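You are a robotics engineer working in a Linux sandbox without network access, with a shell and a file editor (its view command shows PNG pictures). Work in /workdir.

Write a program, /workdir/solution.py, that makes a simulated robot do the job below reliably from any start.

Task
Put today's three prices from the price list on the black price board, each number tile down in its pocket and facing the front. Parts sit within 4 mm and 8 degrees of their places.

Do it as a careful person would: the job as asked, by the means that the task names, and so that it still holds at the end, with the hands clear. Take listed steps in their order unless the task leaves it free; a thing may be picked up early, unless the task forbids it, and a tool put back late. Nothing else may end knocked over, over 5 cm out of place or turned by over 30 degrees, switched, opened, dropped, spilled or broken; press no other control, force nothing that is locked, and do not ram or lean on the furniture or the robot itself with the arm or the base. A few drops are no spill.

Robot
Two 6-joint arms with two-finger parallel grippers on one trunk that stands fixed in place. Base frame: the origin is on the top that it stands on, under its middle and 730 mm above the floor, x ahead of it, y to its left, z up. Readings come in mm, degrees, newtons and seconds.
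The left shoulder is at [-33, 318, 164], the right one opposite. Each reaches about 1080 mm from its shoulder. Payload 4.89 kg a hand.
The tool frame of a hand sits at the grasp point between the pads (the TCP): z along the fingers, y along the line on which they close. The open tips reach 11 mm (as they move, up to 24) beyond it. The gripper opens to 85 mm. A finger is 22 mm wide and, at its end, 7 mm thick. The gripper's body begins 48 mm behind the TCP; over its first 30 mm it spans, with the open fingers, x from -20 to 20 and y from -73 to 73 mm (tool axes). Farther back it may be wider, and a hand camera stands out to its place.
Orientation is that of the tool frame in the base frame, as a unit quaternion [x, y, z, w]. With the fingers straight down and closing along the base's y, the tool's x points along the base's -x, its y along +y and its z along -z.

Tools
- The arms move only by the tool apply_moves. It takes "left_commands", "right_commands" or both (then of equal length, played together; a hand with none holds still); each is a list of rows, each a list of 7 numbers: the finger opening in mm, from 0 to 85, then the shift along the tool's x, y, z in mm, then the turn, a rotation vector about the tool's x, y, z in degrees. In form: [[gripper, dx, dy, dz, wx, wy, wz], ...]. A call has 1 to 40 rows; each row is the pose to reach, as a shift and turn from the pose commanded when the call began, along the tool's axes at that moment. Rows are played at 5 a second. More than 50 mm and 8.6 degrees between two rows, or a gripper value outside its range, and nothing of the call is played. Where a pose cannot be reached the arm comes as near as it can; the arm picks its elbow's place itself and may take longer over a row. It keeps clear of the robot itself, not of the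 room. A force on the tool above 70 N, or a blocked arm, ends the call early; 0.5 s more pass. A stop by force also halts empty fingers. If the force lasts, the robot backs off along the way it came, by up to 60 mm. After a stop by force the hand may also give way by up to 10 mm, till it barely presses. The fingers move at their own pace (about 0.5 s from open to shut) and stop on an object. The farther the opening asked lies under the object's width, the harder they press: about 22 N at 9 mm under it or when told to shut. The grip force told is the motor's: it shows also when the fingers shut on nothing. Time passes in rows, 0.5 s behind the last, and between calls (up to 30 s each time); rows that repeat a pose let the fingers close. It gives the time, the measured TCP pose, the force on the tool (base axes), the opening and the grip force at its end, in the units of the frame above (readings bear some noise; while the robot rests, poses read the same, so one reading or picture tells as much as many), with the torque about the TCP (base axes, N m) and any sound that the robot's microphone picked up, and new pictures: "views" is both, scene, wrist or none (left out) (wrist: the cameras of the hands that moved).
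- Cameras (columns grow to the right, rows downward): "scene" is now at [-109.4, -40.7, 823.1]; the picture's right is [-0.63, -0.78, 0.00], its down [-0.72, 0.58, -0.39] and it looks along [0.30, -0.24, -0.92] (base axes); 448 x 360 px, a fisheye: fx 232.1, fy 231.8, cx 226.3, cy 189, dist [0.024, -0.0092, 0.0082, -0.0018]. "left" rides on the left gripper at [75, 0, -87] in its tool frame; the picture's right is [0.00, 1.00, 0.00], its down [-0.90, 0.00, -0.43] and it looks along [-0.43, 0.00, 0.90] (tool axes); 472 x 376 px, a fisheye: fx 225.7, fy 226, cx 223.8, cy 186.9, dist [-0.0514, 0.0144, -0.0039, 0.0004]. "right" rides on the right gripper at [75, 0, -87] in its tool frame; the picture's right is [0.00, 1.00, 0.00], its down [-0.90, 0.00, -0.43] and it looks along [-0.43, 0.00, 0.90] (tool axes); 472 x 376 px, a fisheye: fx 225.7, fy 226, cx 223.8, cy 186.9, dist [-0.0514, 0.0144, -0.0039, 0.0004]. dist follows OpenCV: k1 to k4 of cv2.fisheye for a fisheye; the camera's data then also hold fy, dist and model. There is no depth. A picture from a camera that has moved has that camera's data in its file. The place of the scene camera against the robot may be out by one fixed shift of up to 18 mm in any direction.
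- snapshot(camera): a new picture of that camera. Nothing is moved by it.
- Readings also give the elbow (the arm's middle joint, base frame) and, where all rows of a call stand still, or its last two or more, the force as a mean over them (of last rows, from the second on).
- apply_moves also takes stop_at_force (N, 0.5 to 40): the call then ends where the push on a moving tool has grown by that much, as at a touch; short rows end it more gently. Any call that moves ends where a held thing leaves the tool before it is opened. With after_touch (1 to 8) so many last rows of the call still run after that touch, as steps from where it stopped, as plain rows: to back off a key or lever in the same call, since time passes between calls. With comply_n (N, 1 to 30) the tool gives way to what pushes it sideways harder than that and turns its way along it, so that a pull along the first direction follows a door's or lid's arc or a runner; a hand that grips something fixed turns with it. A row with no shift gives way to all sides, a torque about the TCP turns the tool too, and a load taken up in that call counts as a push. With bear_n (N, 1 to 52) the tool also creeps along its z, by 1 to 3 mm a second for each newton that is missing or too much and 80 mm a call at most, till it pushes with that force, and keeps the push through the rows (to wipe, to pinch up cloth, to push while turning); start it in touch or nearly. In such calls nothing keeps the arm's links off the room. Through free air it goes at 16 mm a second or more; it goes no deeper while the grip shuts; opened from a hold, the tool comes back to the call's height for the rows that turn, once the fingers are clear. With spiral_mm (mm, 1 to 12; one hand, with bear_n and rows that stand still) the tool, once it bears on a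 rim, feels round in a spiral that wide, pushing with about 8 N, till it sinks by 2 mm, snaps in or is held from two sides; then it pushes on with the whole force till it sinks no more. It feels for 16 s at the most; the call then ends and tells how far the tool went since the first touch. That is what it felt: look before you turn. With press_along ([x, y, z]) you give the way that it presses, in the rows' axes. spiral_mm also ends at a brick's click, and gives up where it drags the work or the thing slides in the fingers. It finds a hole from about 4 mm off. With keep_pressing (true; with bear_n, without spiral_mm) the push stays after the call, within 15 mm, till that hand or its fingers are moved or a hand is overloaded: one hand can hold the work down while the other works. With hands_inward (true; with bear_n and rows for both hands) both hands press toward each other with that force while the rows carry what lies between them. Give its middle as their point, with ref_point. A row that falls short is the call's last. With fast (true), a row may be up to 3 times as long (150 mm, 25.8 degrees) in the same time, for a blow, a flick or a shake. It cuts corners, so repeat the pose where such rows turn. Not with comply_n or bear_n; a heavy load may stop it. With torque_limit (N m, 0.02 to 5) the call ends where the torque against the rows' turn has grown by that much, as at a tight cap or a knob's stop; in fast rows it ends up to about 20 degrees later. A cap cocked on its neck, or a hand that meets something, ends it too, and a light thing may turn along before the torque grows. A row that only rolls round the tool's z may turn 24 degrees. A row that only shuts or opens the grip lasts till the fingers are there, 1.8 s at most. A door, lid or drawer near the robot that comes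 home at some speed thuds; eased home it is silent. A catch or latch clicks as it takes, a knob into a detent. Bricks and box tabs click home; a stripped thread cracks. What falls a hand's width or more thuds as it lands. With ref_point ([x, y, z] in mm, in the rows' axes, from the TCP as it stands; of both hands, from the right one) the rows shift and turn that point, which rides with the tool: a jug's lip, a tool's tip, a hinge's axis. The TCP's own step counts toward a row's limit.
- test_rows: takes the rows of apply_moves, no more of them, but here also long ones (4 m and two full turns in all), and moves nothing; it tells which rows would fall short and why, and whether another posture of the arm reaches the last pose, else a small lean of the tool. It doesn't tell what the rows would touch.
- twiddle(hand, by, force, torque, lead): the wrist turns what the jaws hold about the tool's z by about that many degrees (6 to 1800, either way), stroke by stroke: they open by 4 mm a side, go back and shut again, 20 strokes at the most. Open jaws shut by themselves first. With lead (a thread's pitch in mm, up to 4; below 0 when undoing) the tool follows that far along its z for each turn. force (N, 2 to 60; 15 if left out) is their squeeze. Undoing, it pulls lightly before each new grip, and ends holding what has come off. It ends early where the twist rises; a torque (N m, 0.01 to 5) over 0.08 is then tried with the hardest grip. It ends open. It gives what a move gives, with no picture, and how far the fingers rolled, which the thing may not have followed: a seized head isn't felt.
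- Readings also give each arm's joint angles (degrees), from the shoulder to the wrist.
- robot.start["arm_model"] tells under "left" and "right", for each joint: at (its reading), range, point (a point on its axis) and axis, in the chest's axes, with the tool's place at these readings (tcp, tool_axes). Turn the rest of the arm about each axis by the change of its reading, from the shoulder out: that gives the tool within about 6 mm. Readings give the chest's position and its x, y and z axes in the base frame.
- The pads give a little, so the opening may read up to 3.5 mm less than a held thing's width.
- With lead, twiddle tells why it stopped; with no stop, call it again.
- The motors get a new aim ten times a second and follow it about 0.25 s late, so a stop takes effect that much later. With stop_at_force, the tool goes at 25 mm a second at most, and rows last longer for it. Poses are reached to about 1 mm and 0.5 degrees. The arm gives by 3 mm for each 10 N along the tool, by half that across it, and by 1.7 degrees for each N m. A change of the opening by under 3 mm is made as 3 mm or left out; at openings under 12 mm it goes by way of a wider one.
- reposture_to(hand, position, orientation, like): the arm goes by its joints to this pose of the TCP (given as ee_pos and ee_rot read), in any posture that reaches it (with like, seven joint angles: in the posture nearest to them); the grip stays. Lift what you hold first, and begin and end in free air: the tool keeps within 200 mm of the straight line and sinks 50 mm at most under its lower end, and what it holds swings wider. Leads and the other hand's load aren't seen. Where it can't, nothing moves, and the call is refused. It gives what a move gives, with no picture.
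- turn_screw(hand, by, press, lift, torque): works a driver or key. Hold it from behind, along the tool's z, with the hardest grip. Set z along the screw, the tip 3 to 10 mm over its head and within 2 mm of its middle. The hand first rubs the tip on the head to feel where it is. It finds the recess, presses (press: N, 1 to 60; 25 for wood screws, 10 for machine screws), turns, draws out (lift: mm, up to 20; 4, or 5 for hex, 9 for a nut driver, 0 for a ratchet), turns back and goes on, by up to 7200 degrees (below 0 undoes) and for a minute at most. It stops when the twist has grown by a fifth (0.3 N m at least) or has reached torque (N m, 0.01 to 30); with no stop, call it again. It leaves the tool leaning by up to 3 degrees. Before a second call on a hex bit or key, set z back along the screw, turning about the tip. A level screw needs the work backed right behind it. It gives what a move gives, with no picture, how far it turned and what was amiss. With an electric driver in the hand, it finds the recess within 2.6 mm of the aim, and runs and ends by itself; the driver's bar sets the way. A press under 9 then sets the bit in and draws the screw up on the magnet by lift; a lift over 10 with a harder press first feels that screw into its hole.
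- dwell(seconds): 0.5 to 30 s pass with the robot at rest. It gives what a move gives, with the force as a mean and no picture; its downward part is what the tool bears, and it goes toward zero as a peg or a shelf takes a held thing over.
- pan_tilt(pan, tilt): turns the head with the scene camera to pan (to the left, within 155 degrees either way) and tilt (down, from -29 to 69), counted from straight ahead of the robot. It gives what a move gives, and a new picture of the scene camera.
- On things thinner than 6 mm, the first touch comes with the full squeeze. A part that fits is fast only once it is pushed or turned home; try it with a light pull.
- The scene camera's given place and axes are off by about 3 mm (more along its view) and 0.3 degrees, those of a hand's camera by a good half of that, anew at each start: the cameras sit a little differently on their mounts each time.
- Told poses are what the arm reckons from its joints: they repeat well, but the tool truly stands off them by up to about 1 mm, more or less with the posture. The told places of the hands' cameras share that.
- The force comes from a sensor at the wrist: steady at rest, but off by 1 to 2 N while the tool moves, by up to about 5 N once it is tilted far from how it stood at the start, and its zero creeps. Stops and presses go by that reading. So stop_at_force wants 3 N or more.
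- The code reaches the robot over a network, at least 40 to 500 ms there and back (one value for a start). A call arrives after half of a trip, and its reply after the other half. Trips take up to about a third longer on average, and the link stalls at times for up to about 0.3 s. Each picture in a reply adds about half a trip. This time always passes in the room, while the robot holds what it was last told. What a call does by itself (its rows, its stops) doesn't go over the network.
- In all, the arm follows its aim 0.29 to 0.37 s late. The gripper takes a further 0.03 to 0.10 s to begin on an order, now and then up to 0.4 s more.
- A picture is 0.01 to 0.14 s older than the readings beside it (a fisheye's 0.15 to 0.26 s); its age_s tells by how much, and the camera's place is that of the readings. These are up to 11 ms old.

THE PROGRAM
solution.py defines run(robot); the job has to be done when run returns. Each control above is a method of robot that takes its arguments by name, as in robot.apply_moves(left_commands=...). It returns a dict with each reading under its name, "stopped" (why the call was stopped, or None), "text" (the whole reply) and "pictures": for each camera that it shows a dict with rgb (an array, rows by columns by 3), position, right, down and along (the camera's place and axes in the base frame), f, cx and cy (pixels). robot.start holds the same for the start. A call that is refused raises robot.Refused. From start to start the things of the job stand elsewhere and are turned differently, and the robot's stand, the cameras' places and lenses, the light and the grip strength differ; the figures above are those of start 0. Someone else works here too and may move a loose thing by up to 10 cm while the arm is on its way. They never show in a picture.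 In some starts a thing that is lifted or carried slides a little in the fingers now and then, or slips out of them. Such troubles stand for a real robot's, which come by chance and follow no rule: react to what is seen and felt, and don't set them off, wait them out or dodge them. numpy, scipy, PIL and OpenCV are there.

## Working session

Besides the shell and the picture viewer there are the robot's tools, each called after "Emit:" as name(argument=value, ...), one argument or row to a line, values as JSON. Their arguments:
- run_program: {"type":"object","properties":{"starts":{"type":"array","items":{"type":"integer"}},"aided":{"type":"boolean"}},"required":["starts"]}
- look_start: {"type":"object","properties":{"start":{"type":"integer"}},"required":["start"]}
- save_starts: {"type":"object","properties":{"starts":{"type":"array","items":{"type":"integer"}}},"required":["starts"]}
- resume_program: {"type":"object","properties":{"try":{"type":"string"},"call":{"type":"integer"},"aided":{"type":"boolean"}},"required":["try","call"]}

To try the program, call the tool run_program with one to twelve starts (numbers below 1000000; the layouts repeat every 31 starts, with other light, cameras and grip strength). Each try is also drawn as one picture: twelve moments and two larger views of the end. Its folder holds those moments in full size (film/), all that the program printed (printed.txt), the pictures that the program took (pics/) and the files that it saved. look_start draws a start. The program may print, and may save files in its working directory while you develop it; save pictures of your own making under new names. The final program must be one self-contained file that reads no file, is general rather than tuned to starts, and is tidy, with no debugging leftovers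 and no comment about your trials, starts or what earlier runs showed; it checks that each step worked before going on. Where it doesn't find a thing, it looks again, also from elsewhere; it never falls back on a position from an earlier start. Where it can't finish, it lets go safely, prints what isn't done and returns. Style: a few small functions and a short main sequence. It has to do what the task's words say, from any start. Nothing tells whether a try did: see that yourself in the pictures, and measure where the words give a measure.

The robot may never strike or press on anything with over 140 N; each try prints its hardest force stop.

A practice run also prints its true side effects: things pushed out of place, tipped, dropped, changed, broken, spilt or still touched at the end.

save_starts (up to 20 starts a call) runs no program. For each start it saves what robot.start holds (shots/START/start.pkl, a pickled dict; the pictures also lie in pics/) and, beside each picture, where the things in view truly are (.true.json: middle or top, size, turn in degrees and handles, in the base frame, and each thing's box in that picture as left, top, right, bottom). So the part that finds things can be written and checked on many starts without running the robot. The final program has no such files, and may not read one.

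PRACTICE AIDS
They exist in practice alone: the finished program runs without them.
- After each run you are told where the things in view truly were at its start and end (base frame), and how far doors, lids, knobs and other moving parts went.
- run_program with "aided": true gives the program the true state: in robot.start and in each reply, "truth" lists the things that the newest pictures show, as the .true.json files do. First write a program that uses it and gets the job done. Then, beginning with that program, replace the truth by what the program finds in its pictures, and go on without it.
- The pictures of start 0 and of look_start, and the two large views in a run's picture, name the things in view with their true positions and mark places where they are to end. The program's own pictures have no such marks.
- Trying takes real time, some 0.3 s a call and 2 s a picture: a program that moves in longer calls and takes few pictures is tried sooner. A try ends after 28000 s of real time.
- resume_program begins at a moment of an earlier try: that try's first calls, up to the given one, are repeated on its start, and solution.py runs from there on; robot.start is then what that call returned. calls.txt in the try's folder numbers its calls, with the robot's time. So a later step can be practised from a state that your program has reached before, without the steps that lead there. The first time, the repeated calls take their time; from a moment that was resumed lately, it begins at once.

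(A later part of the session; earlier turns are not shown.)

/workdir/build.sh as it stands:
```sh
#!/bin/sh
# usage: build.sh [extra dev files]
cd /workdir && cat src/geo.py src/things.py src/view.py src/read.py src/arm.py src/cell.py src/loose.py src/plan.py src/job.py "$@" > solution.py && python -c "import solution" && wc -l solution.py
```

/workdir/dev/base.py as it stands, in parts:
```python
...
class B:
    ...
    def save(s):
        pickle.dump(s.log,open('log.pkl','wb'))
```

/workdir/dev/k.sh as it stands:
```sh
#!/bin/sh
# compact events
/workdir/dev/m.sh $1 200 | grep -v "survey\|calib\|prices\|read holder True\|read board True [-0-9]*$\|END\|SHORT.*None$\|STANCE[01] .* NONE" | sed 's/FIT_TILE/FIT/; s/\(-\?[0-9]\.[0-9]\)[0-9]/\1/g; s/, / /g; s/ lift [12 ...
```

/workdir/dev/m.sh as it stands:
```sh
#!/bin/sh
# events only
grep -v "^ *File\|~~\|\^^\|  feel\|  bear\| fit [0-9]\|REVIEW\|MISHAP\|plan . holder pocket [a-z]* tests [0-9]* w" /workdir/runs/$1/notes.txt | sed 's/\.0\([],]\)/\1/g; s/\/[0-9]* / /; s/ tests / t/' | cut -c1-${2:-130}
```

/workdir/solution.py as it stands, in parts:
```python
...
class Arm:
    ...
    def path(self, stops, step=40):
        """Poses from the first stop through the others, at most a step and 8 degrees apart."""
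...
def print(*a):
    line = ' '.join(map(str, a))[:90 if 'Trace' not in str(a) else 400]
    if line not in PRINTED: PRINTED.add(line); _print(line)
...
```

```bash
cd /workdir; ./build.sh; cmp solution.py dev/final_037.py && echo identical
```

```text
1367 solution.py
identical
```

Emit:
run_program(
  starts=[1000,1001,1002,1003,1004,1005,1006,1007,1008,1009,1010,1011],
)

```text
start 1000: the program ran to its end; ended at 577 s after 312 calls; force stops 0; side effects: none; picture: runs/039_start1000/film.png
truly, at the start (base frame, mm): number two tile middle [195.0, 169.0, 32.0], turned -111.0 degrees; number five tile middle [333.0, -356.0, 32.0], turned -111.0 degrees; number zero tile middle [262.0, 191.0, 32.0], turned -111.0 degrees; number one tile middle [211.0, 211.0, 32.0], turned -111.0 degrees; number nine tile middle [231.0, -316.0, 32.0], turned -111.0 degrees; number zero tile middle [246.0, 149.0, 32.0], turned -111.0 degrees; number zero tile middle [230.0, 107.0, 32.0], turned -111.0 degrees; number eight tile middle [249.0, -420.0, 32.0], turned -111.0 degrees; number seven tile middle [266.0, -378.0, 32.0], turned -111.0 degrees; number five tile middle [317.0, -398.0, 32.0], turned -111.0 degrees; price list middle [485.0, -154.0, 133.0], turned -87.0 degrees
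truly, at the end (base frame, mm): number two tile middle [337.0, -128.0, 105.0], turned -90.0 degrees; number four tile middle [337.0, -168.0, 105.0], turned -90.0 degrees; number five tile middle [337.0, -208.0, 105.0], turned -89.0 degrees; number zero tile middle [337.0, -248.0, 105.0], turned -90.0 degrees; number one tile middle [287.0, -128.0, 69.0], turned -90.0 degrees; number nine tile middle [287.0, -168.0, 69.0], turned -90.0 degrees; number zero tile middle [287.0, -208.0, 69.0], turned -90.0 degrees; number zero tile middle [287.0, -248.0, 69.0], turned -90.0 degrees; number eight tile middle [237.0, -168.0, 33.0], turned -90.0 degrees; number seven tile middle [237.0, -208.0, 33.0], turned -90.0 degrees; number five tile middle [237.0, -248.0, 33.0], turned -90.0 degrees

start 1001: the program ran to its end; ended at 688 s after 401 calls; force stops 0; side effects: none; picture: runs/039_start1001/film.png
truly, at the start (base frame, mm): number two tile middle [363.0, 163.0, 32.0], turned -95.0 degrees; number four tile middle [308.0, 167.0, 32.0], turned -95.0 degrees; number five tile middle [395.0, -345.0, 32.0], turned -79.0 degrees; number zero tile middle [422.0, 203.0, 32.0], turned -95.0 degrees; number one tile middle [367.0, 208.0, 32.0], turned -95.0 degrees; number nine tile middle [287.0, -366.0, 32.0], turned -79.0 degrees; number zero tile middle [418.0, 158.0, 32.0], turned -95.0 degrees; number zero tile middle [414.0, 114.0, 32.0], turned -95.0 degrees; number eight tile middle [359.0, -444.0, 32.0], turned -79.0 degrees; number seven tile middle [350.0, -399.0, 32.0], turned -79.0 degrees; number five tile middle [404.0, -389.0, 32.0], turned -79.0 degrees; price list middle [582.0, -47.0, 133.0], turned -90.0 degrees; number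 three tile middle [360.0, 118.0, 32.0], turned -95.0 degrees; number six tile middle [413.0, -433.0, 32.0], turned -79.0 degrees; tile holder middle [363.0, 163.0, 9.0], turned -95.0 degrees; number three tile middle [312.0, 212.0, 32.0], turned -95.0 degrees
truly, at the end (base frame, mm): number two tile middle [337.0, -128.0, 105.0], turned -90.0 degrees; number four tile middle [337.0, -168.0, 105.0], turned -90.0 degrees; number five tile middle [337.0, -208.0, 105.0], turned -90.0 degrees; number zero tile middle [337.0, -248.0, 105.0], turned -91.0 degrees; number one tile middle [287.0, -128.0, 69.0], turned -90.0 degrees; number nine tile middle [287.0, -168.0, 69.0], turned -90.0 degrees; number zero tile middle [287.0, -208.0, 69.0], turned -90.0 degrees; number zero tile middle [287.0, -248.0, 69.0], turned -90.0 degrees; number eight tile middle [237.0, -168.0, 33.0], turned -90.0 degrees; number seven tile middle [237.0, -208.0, 33.0], turned -90.0 degrees; number five tile middle [237.0, -248.0, 33.0], turned -90.0 degrees

start 1002: the program ran to its end; ended at 819 s after 638 calls; force stops 0; side effects: none; picture: runs/039_start1002/film.png
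truly, at the start (base frame, mm): number two tile middle [227.0, 73.0, 32.0], turned -98.0 degrees; number four tile middle [172.0, 80.0, 32.0], turned -98.0 degrees; number five tile middle [299.0, -466.0, 32.0], turned -79.0 degrees; number zero tile middle [287.0, 110.0, 32.0], turned -98.0 degrees; number one tile middle [233.0, 117.0, 32.0], turned -98.0 degrees; number nine tile middle [191.0, -486.0, 32.0], turned -79.0 degrees; number zero tile middle [281.0, 65.0, 32.0], turned -98.0 degrees; number zero tile middle [275.0, 20.0, 32.0], turned -98.0 degrees; number eight tile middle [262.0, -564.0, 32.0], turned -79.0 degrees; number seven tile middle [254.0, -520.0, 32.0], turned -79.0 degrees; number five tile middle [308.0, -510.0, 32.0], turned -79.0 degrees; price list middle [503.0, -122.0, 133.0], turned -88.0 degrees; number six tile middle [316.0, -554.0, 32.0], turned -79.0 degrees; number six tile middle [245.0, -476.0, 32.0], turned -79.0 degrees; tile holder middle [254.0, -520.0, 9.0], turned -79.0 degrees
truly, at the end (base frame, mm): number two tile middle [337.0, -228.0, 105.0], turned -90.0 degrees; number four tile middle [337.0, -268.0, 105.0], turned -90.0 degrees; number five tile middle [337.0, -308.0, 105.0], turned -90.0 degrees; number zero tile middle [337.0, -348.0, 105.0], turned -90.0 degrees; number one tile middle [287.0, -228.0, 69.0], turned -90.0 degrees; number nine tile middle [287.0, -268.0, 69.0], turned -90.0 degrees; number zero tile middle [287.0, -308.0, 69.0], turned -91.0 degrees; number zero tile middle [287.0, -348.0, 69.0], turned -90.0 degrees; number eight tile middle [237.0, -268.0, 33.0], turned -90.0 degrees; number seven tile middle [237.0, -308.0, 33.0], turned -90.0 degrees; number five tile middle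 [237.0, -348.0, 33.0], turned -90.0 degrees; mill rotor middle [420.0, 535.0, 66.0], turned -90.0 degrees

start 1003: the program ran to its end; ended at 1497 s after 1434 calls; force stops 0; side effects: none; picture: runs/039_start1003/film.png
truly, at the start (base frame, mm): number two tile middle [85.0, 218.0, 32.0], turned -99.0 degrees; number four tile middle [30.0, 227.0, 32.0], turned -99.0 degrees; number five tile middle [266.0, -299.0, 32.0], turned -64.0 degrees; number zero tile middle [146.0, 254.0, 32.0], turned -99.0 degrees; number one tile middle [92.0, 263.0, 32.0], turned -99.0 degrees; number nine tile middle [167.0, -348.0, 32.0], turned -64.0 degrees; number zero tile middle [139.0, 210.0, 32.0], turned -99.0 degrees; number zero tile middle [132.0, 165.0, 32.0], turned -99.0 degrees; number eight tile middle [256.0, -404.0, 32.0], turned -64.0 degrees; number seven tile middle [236.0, -364.0, 32.0], turned -64.0 degrees; number five tile middle [286.0, -340.0, 32.0], turned -64.0 degrees; price list middle [383.0, 2.0, 133.0], turned -79.0 degrees
truly, at the end (base frame, mm): number two tile middle [187.0, -78.0, 105.0], turned -90.0 degrees; number four tile middle [187.0, -118.0, 105.0], turned -90.0 degrees; number five tile middle [187.0, -158.0, 105.0], turned -90.0 degrees; number zero tile middle [187.0, -198.0, 105.0], turned -89.0 degrees; number one tile middle [137.0, -78.0, 69.0], turned -90.0 degrees; number nine tile middle [137.0, -118.0, 69.0], turned -90.0 degrees; number zero tile middle [137.0, -158.0, 69.0], turned -90.0 degrees; number zero tile middle [137.0, -198.0, 69.0], turned -90.0 degrees; number eight tile middle [87.0, -118.0, 33.0], turned -90.0 degrees; number seven tile middle [87.0, -158.0, 33.0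], turned -90.0 degrees; number five tile middle [87.0, -198.0, 33.0], turned -90.0 degrees
Setback: there is no tile with a 7
Setback: there is no tile with a 7

start 1004: the program ran to its end; ended at 740 s after 356 calls; force stops 0; side effects: none; picture: runs/039_start1004/film.png
truly, at the start (base frame, mm): number two tile middle [304.0, 50.0, 32.0], turned -123.0 degrees; number four tile middle [258.0, 80.0, 32.0], turned -123.0 degrees; number five tile middle [433.0, -471.0, 32.0], turned -84.0 degrees; number zero tile middle [375.0, 59.0, 32.0], turned -123.0 degrees; number one tile middle [328.0, 88.0, 32.0], turned -123.0 degrees; number nine tile middle [324.0, -483.0, 32.0], turned -84.0 degrees; number zero tile middle [350.0, 21.0, 32.0], turned -123.0 degrees; number zero tile middle [326.0, -17.0, 32.0], turned -123.0 degrees; number eight tile middle [389.0, -567.0, 32.0], turned -84.0 degrees; number seven tile middle [384.0, -522.0, 32.0], turned -84.0 degrees; number five tile middle [438.0, -516.0, 32.0], turned -84.0 degrees; price list middle [579.0, -174.0, 133.0], turned -94.0 degrees; number three tile middle [280.0, 13.0, 32.0], turned -123.0 degrees; tile holder middle [304.0, 50.0, 9.0], turned -123.0 degrees; number three tile middle [282.0, 118.0, 32.0], turned -123.0 degrees
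truly, at the end (base frame, mm): number two tile middle [337.0, -229.0, 105.0], turned -91.0 degrees; number four tile middle [337.0, -268.0, 105.0], turned -90.0 degrees; number five tile middle [337.0, -308.0, 105.0], turned -90.0 degrees; number zero tile middle [337.0, -348.0, 105.0], turned -90.0 degrees; number one tile middle [287.0, -228.0, 69.0], turned -90.0 degrees; number nine tile middle [287.0, -269.0, 69.0], turned -90.0 degrees; number zero tile middle [287.0, -309.0, 69.0], turned -90.0 degrees; number zero tile middle [287.0, -349.0, 69.0], turned -90.0 degrees; number eight tile middle [237.0, -268.0, 33.0], turned -90.0 degrees; number seven tile middle [237.0, -308.0, 33.0], turned -90.0 degrees; number five tile middle [237.0, -348.0, 33.0], turned -90.0 degrees; mill rotor middle [420.0, 535.0, 66.0], turned -90.0 degrees

start 1005: the program ran to its end; ended at 562 s after 344 calls; force stops 0; side effects: none; picture: runs/039_start1005/film.png
truly, at the start (base frame, mm): number two tile middle [312.0, 75.0, 32.0], turned -112.0 degrees; number four tile middle [261.0, 95.0, 32.0], turned -112.0 degrees; number five tile middle [364.0, -416.0, 32.0], turned -118.0 degrees; number zero tile middle [380.0, 96.0, 32.0], turned -112.0 degrees; number one tile middle [329.0, 116.0, 32.0], turned -112.0 degrees; number nine tile middle [266.0, -365.0, 32.0], turned -118.0 degrees; number zero tile middle [363.0, 54.0, 32.0], turned -112.0 degrees; number zero tile middle [346.0, 12.0, 32.0], turned -112.0 degrees; number eight tile middle [273.0, -471.0, 32.0], turned -118.0 degrees; number seven tile middle [294.0, -431.0, 32.0], turned -118.0 degrees; number five tile middle [343.0, -456.0, 32.0], turned -118.0 degrees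; price list middle [547.0, -116.0, 133.0], turned -93.0 degrees; number three tile middle [295.0, 33.0, 32.0], turned -112.0 degrees; tile holder middle [312.0, 75.0, 9.0], turned -112.0 degrees; number three tile middle [278.0, 137.0, 32.0], turned -112.0 degrees
truly, at the end (base frame, mm): number two tile middle [287.0, -178.0, 105.0], turned -90.0 degrees; number four tile middle [287.0, -218.0, 105.0], turned -90.0 degrees; number five tile middle [287.0, -258.0, 105.0], turned -90.0 degrees; number zero tile middle [287.0, -298.0, 105.0], turned -90.0 degrees; number one tile middle [237.0, -179.0, 69.0], turned -90.0 degrees; number nine tile middle [237.0, -218.0, 69.0], turned -90.0 degrees; number zero tile middle [237.0, -259.0, 69.0], turned -90.0 degrees; number zero tile middle [237.0, -298.0, 69.0], turned -90.0 degrees; number eight tile middle [187.0, -219.0, 33.0], turned -90.0 degrees; number seven tile middle [187.0, -258.0, 33.0], turned -90.0 degrees; number five tile middle [187.0, -298.0, 33.0], turned -90.0 degrees

start 1006: the program ran to its end; ended at 808 s after 506 calls; force stops 0; side effects: none; picture: runs/039_start1006/film.png
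truly, at the start (base frame, mm): number two tile middle [325.0, 138.0, 32.0], turned -90.0 degrees; number four tile middle [270.0, 137.0, 32.0], turned -90.0 degrees; number five tile middle [322.0, -334.0, 32.0], turned -68.0 degrees; number zero tile middle [380.0, 183.0, 32.0], turned -90.0 degrees; number one tile middle [325.0, 183.0, 32.0], turned -90.0 degrees; number nine tile middle [220.0, -375.0, 32.0], turned -68.0 degrees; number zero tile middle [380.0, 138.0, 32.0], turned -90.0 degrees; number zero tile middle [380.0, 93.0, 32.0], turned -90.0 degrees; number eight tile middle [304.0, -438.0, 32.0], turned -68.0 degrees; number seven tile middle [288.0, -396.0, 32.0], turned -68.0 degrees; number five tile middle [339.0, -376.0, 32.0], turned -68.0 degrees; price list middle [538.0, -88.0, 133.0], turned -92.0 degrees; number three tile middle [325.0, 93.0, 32.0], turned -90.0 degrees; number six tile middle [355.0, -418.0, 32.0], turned -68.0 degrees; tile holder middle [325.0, 138.0, 9.0], turned -90.0 degrees; number three tile middle [270.0, 182.0, 32.0], turned -90.0 degrees
truly, at the end (base frame, mm): number two tile middle [337.0, -128.0, 105.0], turned -90.0 degrees; number four tile middle [337.0, -168.0, 105.0], turned -90.0 degrees; number five tile middle [337.0, -208.0, 105.0], turned -90.0 degrees; number zero tile middle [337.0, -248.0, 105.0], turned -90.0 degrees; number one tile middle [287.0, -128.0, 69.0], turned -90.0 degrees; number nine tile middle [287.0, -168.0, 69.0], turned -90.0 degrees; number zero tile middle [287.0, -208.0, 69.0], turned -90.0 degrees; number zero tile middle [287.0, -248.0, 69.0], turned -90.0 degrees; number eight tile middle [237.0, -168.0, 33.0], turned -90.0 degrees; number seven tile middle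 [237.0, -208.0, 33.0], turned -90.0 degrees; number five tile middle [237.0, -248.0, 33.0], turned -90.0 degrees

start 1007: the program ran to its end; ended at 542 s after 322 calls; force stops 0; side effects: none; picture: runs/039_start1007/film.png
truly, at the start (base frame, mm): number two tile middle [393.0, 170.0, 32.0], turned -98.0 degrees; number four tile middle [338.0, 177.0, 32.0], turned -98.0 degrees; number five tile middle [311.0, -371.0, 32.0], turned -121.0 degrees; number zero tile middle [453.0, 207.0, 32.0], turned -98.0 degrees; number one tile middle [399.0, 214.0, 32.0], turned -98.0 degrees; number nine tile middle [217.0, -315.0, 32.0], turned -121.0 degrees; number zero tile middle [447.0, 162.0, 32.0], turned -98.0 degrees; number zero tile middle [441.0, 118.0, 32.0], turned -98.0 degrees; number eight tile middle [217.0, -420.0, 32.0], turned -121.0 degrees; number seven tile middle [241.0, -382.0, 32.0], turned -121.0 degrees; number five tile middle [288.0, -410.0, 32.0], turned -121.0 degrees; number three tile middle [387.0, 125.0, 32.0], turned -98.0 degrees; tile holder middle [393.0, 170.0, 9.0], turned -98.0 degrees; price list middle [527.0, -200.0, 133.0], turned -86.0 degrees; number three tile middle [344.0, 222.0, 32.0], turned -98.0 degrees
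truly, at the end (base frame, mm): number two tile middle [337.0, -128.0, 105.0], turned -90.0 degrees; number four tile middle [337.0, -168.0, 105.0], turned -90.0 degrees; number five tile middle [337.0, -208.0, 105.0], turned -90.0 degrees; number zero tile middle [337.0, -248.0, 105.0], turned -90.0 degrees; number one tile middle [287.0, -128.0, 69.0], turned -90.0 degrees; number nine tile middle [287.0, -168.0, 69.0], turned -90.0 degrees; number zero tile middle [287.0, -208.0, 69.0], turned -90.0 degrees; number zero tile middle [287.0, -248.0, 69.0], turned -90.0 degrees; number eight tile middle [237.0, -168.0, 33.0], turned -90.0 degrees; number seven tile middle [237.0, -208.0, 33.0], turned -90.0 degrees; number five tile middle [237.0, -248.0, 33.0], turned -90.0 degrees; number three tile middle [345.0, 222.0, 32.0], turned -98.0 degrees

start 1008: the program ran to its end; ended at 628 s after 300 calls; force stops 0; side effects: none; picture: runs/039_start1008/film.png
truly, at the start (base frame, mm): number two tile middle [355.0, 164.0, 32.0], turned -79.0 degrees; number four tile middle [301.0, 153.0, 32.0], turned -79.0 degrees; number five tile middle [398.0, -362.0, 32.0], turned -105.0 degrees; number zero tile middle [400.0, 219.0, 32.0], turned -79.0 degrees; number one tile middle [346.0, 208.0, 32.0], turned -79.0 degrees; number nine tile middle [292.0, -333.0, 32.0], turned -105.0 degrees; number zero tile middle [409.0, 175.0, 32.0], turned -79.0 degrees; number zero tile middle [418.0, 130.0, 32.0], turned -79.0 degrees; number eight tile middle [322.0, -434.0, 32.0], turned -105.0 degrees; number seven tile middle [334.0, -391.0, 32.0], turned -105.0 degrees; number five tile middle [387.0, -405.0, 32.0], turned -105.0 degrees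; price list middle [569.0, -54.0, 133.0], turned -86.0 degrees; number three tile middle [364.0, 120.0, 32.0], turned -79.0 degrees; number six tile middle [375.0, -449.0, 32.0], turned -105.0 degrees; number six tile middle [345.0, -347.0, 32.0], turned -105.0 degrees; tile holder middle [355.0, 164.0, 9.0], turned -79.0 degrees
truly, at the end (base frame, mm): number two tile middle [337.0, -128.0, 105.0], turned -90.0 degrees; number four tile middle [337.0, -168.0, 105.0], turned -90.0 degrees; number five tile middle [337.0, -208.0, 105.0], turned -90.0 degrees; number zero tile middle [337.0, -248.0, 105.0], turned -90.0 degrees; number one tile middle [287.0, -128.0, 69.0], turned -90.0 degrees; number nine tile middle [287.0, -168.0, 69.0], turned -90.0 degrees; number zero tile middle [287.0, -208.0, 69.0], turned -89.0 degrees; number zero tile middle [287.0, -248.0, 69.0], turned -90.0 degrees; number eight tile middle [237.0, -168.0, 33.0], turned -90.0 degrees; number seven tile middle [237.0, -208.0, 33.0], turned -90.0 degrees; number five tile middle [237.0, -248.0, 33.0], turned -90.0 degrees

start 1009: the program ran to its end; ended at 736 s after 558 calls; force stops 0; side effects: none; picture: runs/039_start1009/film.png
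truly, at the start (base frame, mm): number two tile middle [278.0, 73.0, 32.0], turned -56.0 degrees; number four tile middle [233.0, 42.0, 32.0], turned -56.0 degrees; number five tile middle [340.0, -470.0, 32.0], turned -99.0 degrees; number zero tile middle [299.0, 141.0, 32.0], turned -56.0 degrees; number one tile middle [253.0, 110.0, 32.0], turned -56.0 degrees; number nine tile middle [231.0, -453.0, 32.0], turned -99.0 degrees; number zero tile middle [324.0, 104.0, 32.0], turned -56.0 degrees; number zero tile middle [349.0, 66.0, 32.0], turned -56.0 degrees; number eight tile middle [272.0, -551.0, 32.0], turned -99.0 degrees; number seven tile middle [279.0, -506.0, 32.0], turned -99.0 degrees; number five tile middle [333.0, -515.0, 32.0], turned -99.0 degrees; number three tile middle [304.0, 36.0, 32.0], turned -56.0 degrees; tile holder middle [278.0, 73.0, 9.0], turned -56.0 degrees; number three tile middle [208.0, 80.0, 32.0], turned -56.0 degrees; price list middle [615.0, -252.0, 133.0], turned -89.0 degrees
truly, at the end (base frame, mm): number two tile middle [337.0, -228.0, 105.0], turned -90.0 degrees; number four tile middle [337.0, -269.0, 105.0], turned -90.0 degrees; number five tile middle [337.0, -308.0, 105.0], turned -90.0 degrees; number zero tile middle [337.0, -349.0, 105.0], turned -90.0 degrees; number one tile middle [287.0, -228.0, 69.0], turned -90.0 degrees; number nine tile middle [286.0, -268.0, 69.0], turned -90.0 degrees; number zero tile middle [287.0, -309.0, 69.0], turned -90.0 degrees; number zero tile middle [286.0, -349.0, 69.0], turned -90.0 degrees; number eight tile middle [237.0, -268.0, 33.0], turned -90.0 degrees; number seven tile middle [237.0, -308.0, 33.0], turned -90.0 degrees; number five tile middle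 [237.0, -349.0, 33.0], turned -90.0 degrees; mill rotor middle [420.0, 535.0, 66.0], turned -90.0 degrees

start 1010: the program ran to its end; ended at 1086 s after 610 calls; force stops 0; side effects: none; picture: runs/039_start1010/film.png
truly, at the start (base frame, mm): number two tile middle [327.0, 108.0, 32.0], turned -119.0 degrees; number four tile middle [279.0, 135.0, 32.0], turned -119.0 degrees; number five tile middle [435.0, -434.0, 32.0], turned -103.0 degrees; number zero tile middle [397.0, 120.0, 32.0], turned -119.0 degrees; number one tile middle [349.0, 147.0, 32.0], turned -119.0 degrees; number nine tile middle [328.0, -408.0, 32.0], turned -103.0 degrees; number zero tile middle [375.0, 81.0, 32.0], turned -119.0 degrees; number zero tile middle [353.0, 42.0, 32.0], turned -119.0 degrees; number eight tile middle [360.0, -509.0, 32.0], turned -103.0 degrees; number seven tile middle [371.0, -465.0, 32.0], turned -103.0 degrees; number five tile middle [424.0, -478.0, 32.0], turned -103.0 degrees; number three tile middle [305.0, 69.0, 32.0], turned -119.0 degrees; tile holder middle [327.0, 108.0, 9.0], turned -119.0 degrees; number three tile middle [301.0, 174.0, 32.0], turned -119.0 degrees; price list middle [601.0, -276.0, 133.0], turned -87.0 degrees; number six tile middle [414.0, -522.0, 32.0], turned -103.0 degrees
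truly, at the end (base frame, mm): number two tile middle [337.0, -178.0, 105.0], turned -90.0 degrees; number four tile middle [337.0, -219.0, 105.0], turned -90.0 degrees; number five tile middle [337.0, -258.0, 105.0], turned -90.0 degrees; number zero tile middle [337.0, -299.0, 105.0], turned -90.0 degrees; number one tile middle [287.0, -179.0, 69.0], turned -90.0 degrees; number nine tile middle [287.0, -218.0, 69.0], turned -90.0 degrees; number zero tile middle [287.0, -259.0, 69.0], turned -90.0 degrees; number zero tile middle [287.0, -298.0, 69.0], turned -90.0 degrees; number eight tile middle [237.0, -218.0, 33.0], turned -90.0 degrees; number seven tile middle [237.0, -258.0, 33.0], turned -90.0 degrees; number five tile middle [237.0, -298.0, 33.0], turned -90.0 degrees

start 1011: the program ran to its end; ended at 612 s after 417 calls; force stops 0; side effects: none; picture: runs/039_start1011/film.png
truly, at the start (base frame, mm): number two tile middle [109.0, 211.0, 32.0], turned -123.0 degrees; number four tile middle [63.0, 241.0, 32.0], turned -123.0 degrees; number five tile middle [281.0, -269.0, 32.0], turned -79.0 degrees; number zero tile middle [179.0, 218.0, 32.0], turned -123.0 degrees; number one tile middle [133.0, 248.0, 32.0], turned -123.0 degrees; number nine tile middle [173.0, -290.0, 32.0], turned -79.0 degrees; number zero tile middle [155.0, 180.0, 32.0], turned -123.0 degrees; number zero tile middle [130.0, 143.0, 32.0], turned -123.0 degrees; number eight tile middle [245.0, -368.0, 32.0], turned -79.0 degrees; number seven tile middle [236.0, -324.0, 32.0], turned -79.0 degrees; number five tile middle [290.0, -313.0, 32.0], turned -79.0 degrees; price list middle [388.0, 6.0, 133.0], turned -76.0 degrees; number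 six tile middle [299.0, -357.0, 32.0], turned -79.0 degrees; number six tile middle [227.0, -279.0, 32.0], turned -79.0 degrees; tile holder middle [236.0, -324.0, 9.0], turned -79.0 degrees
truly, at the end (base frame, mm): number two tile middle [187.0, -78.0, 105.0], turned -90.0 degrees; number four tile middle [187.0, -118.0, 105.0], turned -90.0 degrees; number five tile middle [187.0, -158.0, 105.0], turned -90.0 degrees; number zero tile middle [187.0, -198.0, 105.0], turned -90.0 degrees; number one tile middle [137.0, -78.0, 69.0], turned -90.0 degrees; number nine tile middle [137.0, -118.0, 69.0], turned -90.0 degrees; number zero tile middle [137.0, -158.0, 69.0], turned -90.0 degrees; number zero tile middle [137.0, -198.0, 69.0], turned -90.0 degrees; number eight tile middle [87.0, -118.0, 33.0], turned -90.0 degrees; number seven tile middle [87.0, -158.0, 33.0], turned -90.0 degrees; number five tile middle [87.0, -198.0, 33.0], turned -90.0 degrees
```

```bash
cd /workdir; cmp solution.py dev/final_037.py && echo identical; for s in runs/039_*; do echo $s pan_tilt: $(grep pan_tilt $s/calls.txt | awk '{printf "%d ", $2}') snaps $(grep -c snapshot $s/calls.txt) tests $(grep -c test_rows $s/calls.txt); done; python - <<'EOF'
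import glob, os
from PIL import Image, ImageDraw
fs = sorted(glob.glob('runs/039_start1003/pics/*_scene.png'), key=lambda f: int(os.path.basename(f).split('_')[0]))[1:]
print([os.path.basename(f) for f in fs])
W=Image.new('RGB',(3*520,((len(fs)+2)//3)*380))
for i,f in enumerate(fs):
    im=Image.open(f).crop((110,90,370,280)).resize((520,380),Image.LANCZOS)
    ImageDraw.Draw(im).text((4,4),os.path.basename(f),fill='red')
    W.paste(im,((i%3)*520,(i//3)*380))
W.save('view/039_1003_scenes.png')
EOF
```

```text
identical
runs/039_start1000 pan_tilt: 18 snaps 28 tests 106
runs/039_start1001 pan_tilt: 13 141 snaps 38 tests 156
runs/039_start1002 pan_tilt: 14 snaps 48 tests 348
runs/039_start1003 pan_tilt: 17 1121 snaps 86 tests 966
runs/039_start1004 pan_tilt: 20 snaps 31 tests 140
runs/039_start1005 pan_tilt: 18 snaps 29 tests 135
runs/039_start1006 pan_tilt: 14 snaps 47 tests 229
runs/039_start1007 pan_tilt: 16 snaps 29 tests 106
runs/039_start1008 pan_tilt: 14 snaps 28 tests 87
runs/039_start1009 pan_tilt: 17 snaps 52 tests 275
runs/039_start1010 pan_tilt: 16 444 snaps 69 tests 206
runs/039_start1011 pan_tilt: 13 snaps 31 tests 199
['010_scene.png', '1210_scene.png']
```

View /workdir/view/039_1003_scenes.png

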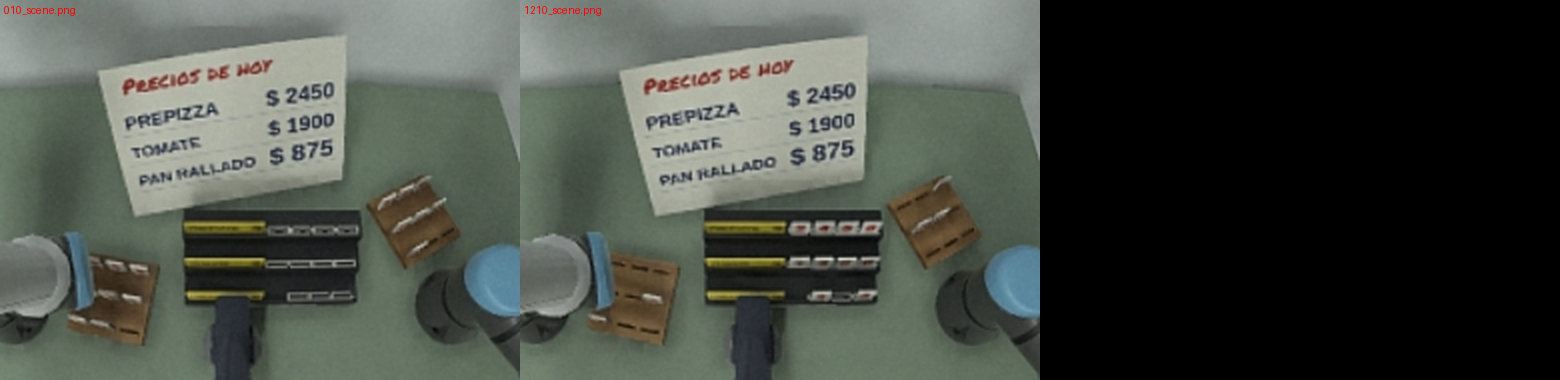

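View /workdir/runs/039_start1003/film.png

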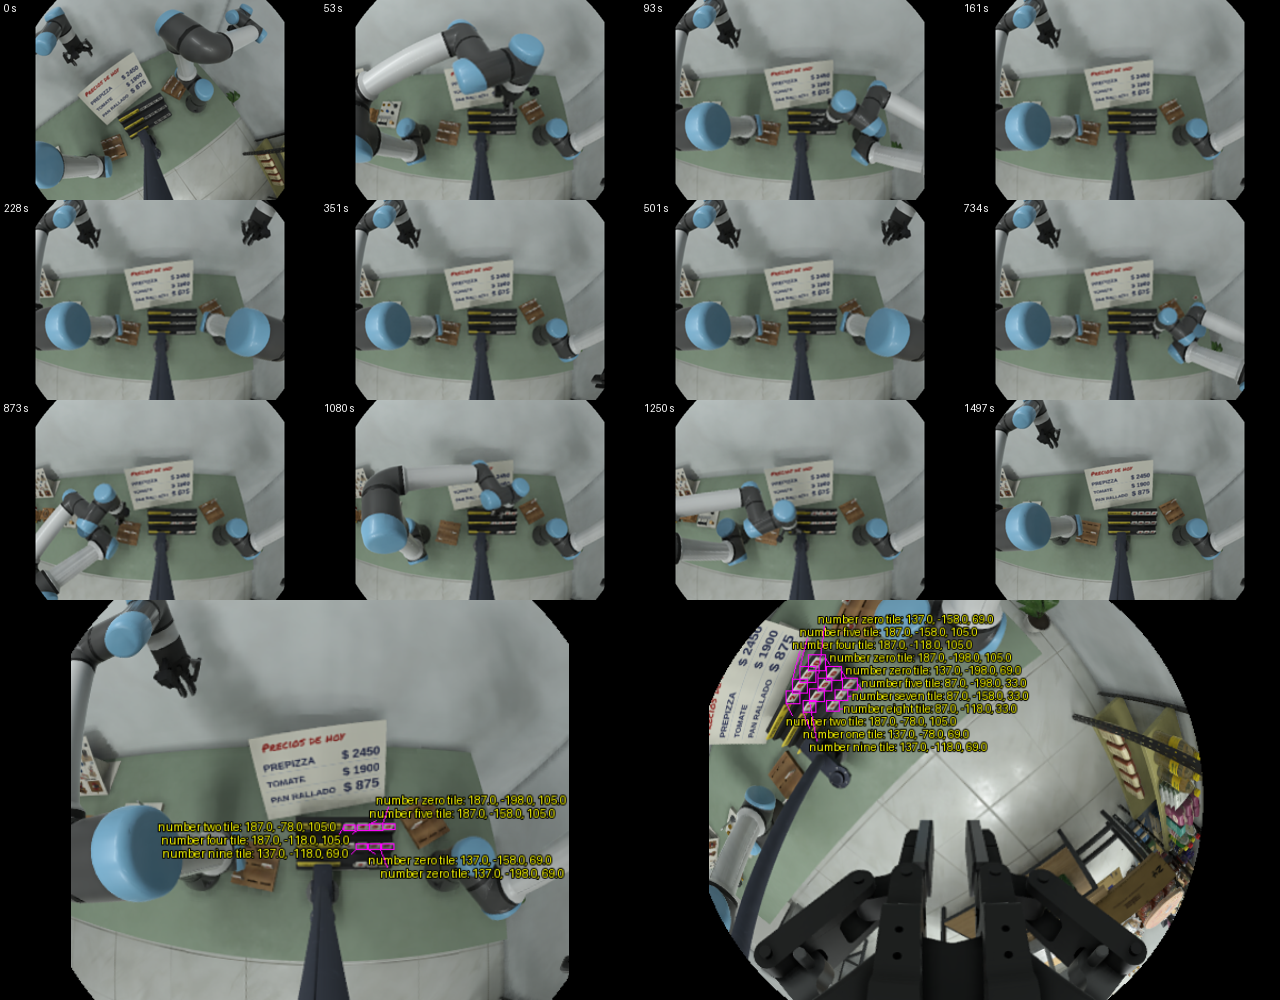

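```bash
cd /workdir; for d in runs/*; do n=${d##*start}; if [ $((n % 31)) -eq 11 ]; then echo $d $(grep -c Setback $d/printed.txt) $(tail -1 $d/calls.txt | cut -c1-20); fi; done; ./build.sh dev/harness.py
```

```text
runs/011_start11 0 8 18.2 s snapshot
runs/013_start11 0 17 42.7 s apply_move
runs/015_start11 0 542 681.5 s apply_mo
runs/022_start197 2 1671 1886.4 s apply_
runs/023_start228 0 1287 1708.3 s apply_
runs/024_start259 0 773 1014.3 s apply_m
runs/030_start290 0 858 1216.1 s apply_m
runs/033_start352 0 1863 2320.5 s apply_
runs/039_start1003 2 1434 1496.9 s apply_
1475 solution.py
```

Emit:
run_program(
  starts=[1003,1034],
)

```text
start 1003: the program ran to its end; ended at 1230 s after 1067 calls; force stops 0; side effects: none; picture: runs/040_start1003/film.png
truly, at the start (base frame, mm): number two tile middle [85.0, 218.0, 32.0], turned -99.0 degrees; number four tile middle [30.0, 227.0, 32.0], turned -99.0 degrees; number five tile middle [266.0, -299.0, 32.0], turned -64.0 degrees; number zero tile middle [146.0, 254.0, 32.0], turned -99.0 degrees; number one tile middle [92.0, 263.0, 32.0], turned -99.0 degrees; number nine tile middle [167.0, -348.0, 32.0], turned -64.0 degrees; number zero tile middle [139.0, 210.0, 32.0], turned -99.0 degrees; number zero tile middle [132.0, 165.0, 32.0], turned -99.0 degrees; number eight tile middle [256.0, -404.0, 32.0], turned -64.0 degrees; number seven tile middle [236.0, -364.0, 32.0], turned -64.0 degrees; number five tile middle [286.0, -340.0, 32.0], turned -64.0 degrees; price list middle [383.0, 2.0, 133.0], turned -79.0 degrees
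truly, at the end (base frame, mm): number two tile middle [187.0, -78.0, 105.0], turned -90.0 degrees; number four tile middle [187.0, -118.0, 105.0], turned -90.0 degrees; number five tile middle [187.0, -158.0, 105.0], turned -89.0 degrees; number zero tile middle [187.0, -198.0, 105.0], turned -90.0 degrees; number one tile middle [137.0, -78.0, 69.0], turned -90.0 degrees; number nine tile middle [137.0, -118.0, 69.0], turned -89.0 degrees; number zero tile middle [137.0, -158.0, 69.0], turned -90.0 degrees; number zero tile middle [137.0, -198.0, 69.0], turned -90.0 degrees; number eight tile middle [87.0, -118.0, 33.0], turned -89.0 degrees; number seven tile middle [87.0, -158.0, 33.0], turned -90.0 degrees; number five tile middle [87.0, -198.0, 33.0], turned -90.0 degrees
end 1230 1711

start 1034: the program ran to its end; ended at 1736 s after 1416 calls; force stops 0; side effects: none; picture: runs/040_start1034/film.png
truly, at the start (base frame, mm): number two tile middle [85.0, 218.0, 32.0], turned -99.0 degrees; number four tile middle [30.0, 227.0, 32.0], turned -99.0 degrees; number five tile middle [266.0, -299.0, 32.0], turned -64.0 degrees; number zero tile middle [146.0, 254.0, 32.0], turned -99.0 degrees; number one tile middle [92.0, 263.0, 32.0], turned -99.0 degrees; number nine tile middle [167.0, -348.0, 32.0], turned -64.0 degrees; number zero tile middle [139.0, 210.0, 32.0], turned -99.0 degrees; number zero tile middle [132.0, 165.0, 32.0], turned -99.0 degrees; number eight tile middle [256.0, -404.0, 32.0], turned -64.0 degrees; number seven tile middle [236.0, -364.0, 32.0], turned -64.0 degrees; number five tile middle [286.0, -340.0, 32.0], turned -64.0 degrees; price list middle [383.0, 2.0, 133.0], turned -79.0 degrees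; number six tile middle [306.0, -380.0, 32.0], turned -64.0 degrees; number six tile middle [217.0, -323.0, 32.0], turned -64.0 degrees; tile holder middle [236.0, -364.0, 9.0], turned -64.0 degrees
truly, at the end (base frame, mm): number two tile middle [187.0, -78.0, 105.0], turned -90.0 degrees; number four tile middle [187.0, -118.0, 105.0], turned -90.0 degrees; number five tile middle [187.0, -158.0, 105.0], turned -90.0 degrees; number zero tile middle [187.0, -198.0, 105.0], turned -90.0 degrees; number one tile middle [137.0, -78.0, 69.0], turned -90.0 degrees; number nine tile middle [137.0, -118.0, 69.0], turned -90.0 degrees; number zero tile middle [137.0, -158.0, 69.0], turned -90.0 degrees; number zero tile middle [137.0, -198.0, 69.0], turned -90.0 degrees; number eight tile middle [87.0, -118.0, 33.0], turned -90.0 degrees; number seven tile middle [87.0, -158.0, 33.0], turned -90.0 degrees; number five tile middle [87.0, -198.0, 33.0], turned -90.0 degrees
Setback: there is no tile with a 7
end 1736 2262
```

```bash
cd /workdir; cp dev/final_037.py solution.py; for s in 1003 1034; do echo == $s; dev/k.sh 040_start$s 130 | head -60; done; grep "read holder\|survey\|REVIEW" runs/040_start1034/notes.txt
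```

```text
== 1003

148 read holder False --N876655
188 7 holder pocket left t28 NONE
259 7 holder STANCE2 left t2 NONE
287 DRAW_OUT True
303 7 holder pocket left t39 NONE
312 7 holder STANCE0 right t12 w 5.0 slant 15 [420 -315 25]
370 FIT 25 4 [420 -315 15] [423 -316 25] [0 0 1] 552  turned [0 0 1] 7
386 7 tile pocket right t4 w 5.0 slant 0 [88 -159 33]
438 8 holder pocket left t37 NONE
446 8 holder STANCE0 right t8 w 5.0 slant 15 [405 -510 25]
500 FIT 30 5 [405 -510 15] [404 -509 25] [0 0 1] 664  turned [-0 -0 1] 8
500 8 tile pocket right t3 w 5.0 slant 0 [87 -119 33]
598 None holder STANCE0 right t31 w 32.0 slant 30 [345 -585 25]
654 FIT 37 5 [345 -585 15] [345 -585 25] [0 0 1] 585  turned [0 -0 1] 9
675 9 tile pocket right t4 w 5.0 slant 0 [137 -118 69]
711 NEW_WHITE [385 -500 3]
739 FIT 43 5 [385 -500 15] [378 -496 25] [0 0 1] 540  turned [0 0 1] 9
754 9 tile pocket right t3 w 5.0 slant 0 [137 -118 69]
975 NEW_WHITE None
1016 FIT 53 5 [284 -294 33] [285 -295 33] [0 0 1] 509  turned [0 -0 1] 5

== 1034

179 read holder False --N876655
220 7 holder pocket left t28 NONE
320 7 holder STANCE2 left t2 NONE
355 DRAW_OUT True
376 7 holder pocket left t28 NONE
476 7 holder STANCE2 left t2 NONE
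476 DRAW_OUT False
604 7 holder! STANCE2 left t2 NONE
618 None holder STANCE0 right t32 w 32.0 slant 30 [345 -585 25]
680 FIT 25 5 [345 -585 15] [345 -586 25] [0 0 1] 590  turned [-0 -0 1] 9
696 SETBACK there is no tile with a 7
721 8 holder pocket left t37 NONE
730 8 holder STANCE0 right t14 w 5.0 slant 15 [420 -390 25]
798 FIT 31 4 [420 -390 15] [421 -391 25] [0 0 1] 534  turned [-0 -0 1] 8
814 8 tile pocket right t4 w 5.0 slant 0 [86 -119 33]
903 SETBACK there is no tile with a 7
903 9 tile pocket right t3 w 5.0 slant 0 [136 -119 69]
1323 NEW_WHITE None
1360 FIT 44 5 [87 -199 73] none 0
1389 FIT 49 5 [146 -69 73] none 14
1422 FIT 54 5 [237 -364 72] none 8
1464 FIT 59 5 [86 217 33] none 11
1580 7 holder pocket left t5 NONE
1588 7 holder STANCE0 right t23 w 5.0 slant 45 [375 -525 25]
1648 FIT 83 5 [375 -525 15] [375 -525 25] [0 0 1] 611  turned [0 0 1] 7
1648 7 tile pocket right t3 w 5.0 slant 0 [86 -158 33]

13/7 survey [[76.1, -192.0, 0.7], [223.3, -353.6, 25.5], [73.0, 221.6, -10.4], [341.6, 3.8, 11.5]]
57/11 read holder True -43321000
151/18 read holder True --N876655
179/26 read holder False --N876655
1323/154 REVIEW [[86.6, -198.8, 0.1], [237.3, -364.2, 25.7], [85.5, 217.5, -8.5], [358.4, -4.6, 9.2]]
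1507/187 read holder True --33-----
1566/193 read holder True ----766--
```

```bash
cd /workdir; ./build.sh; cmp solution.py dev/final_037.py && echo identical
```

```text
1367 solution.py
identical
```

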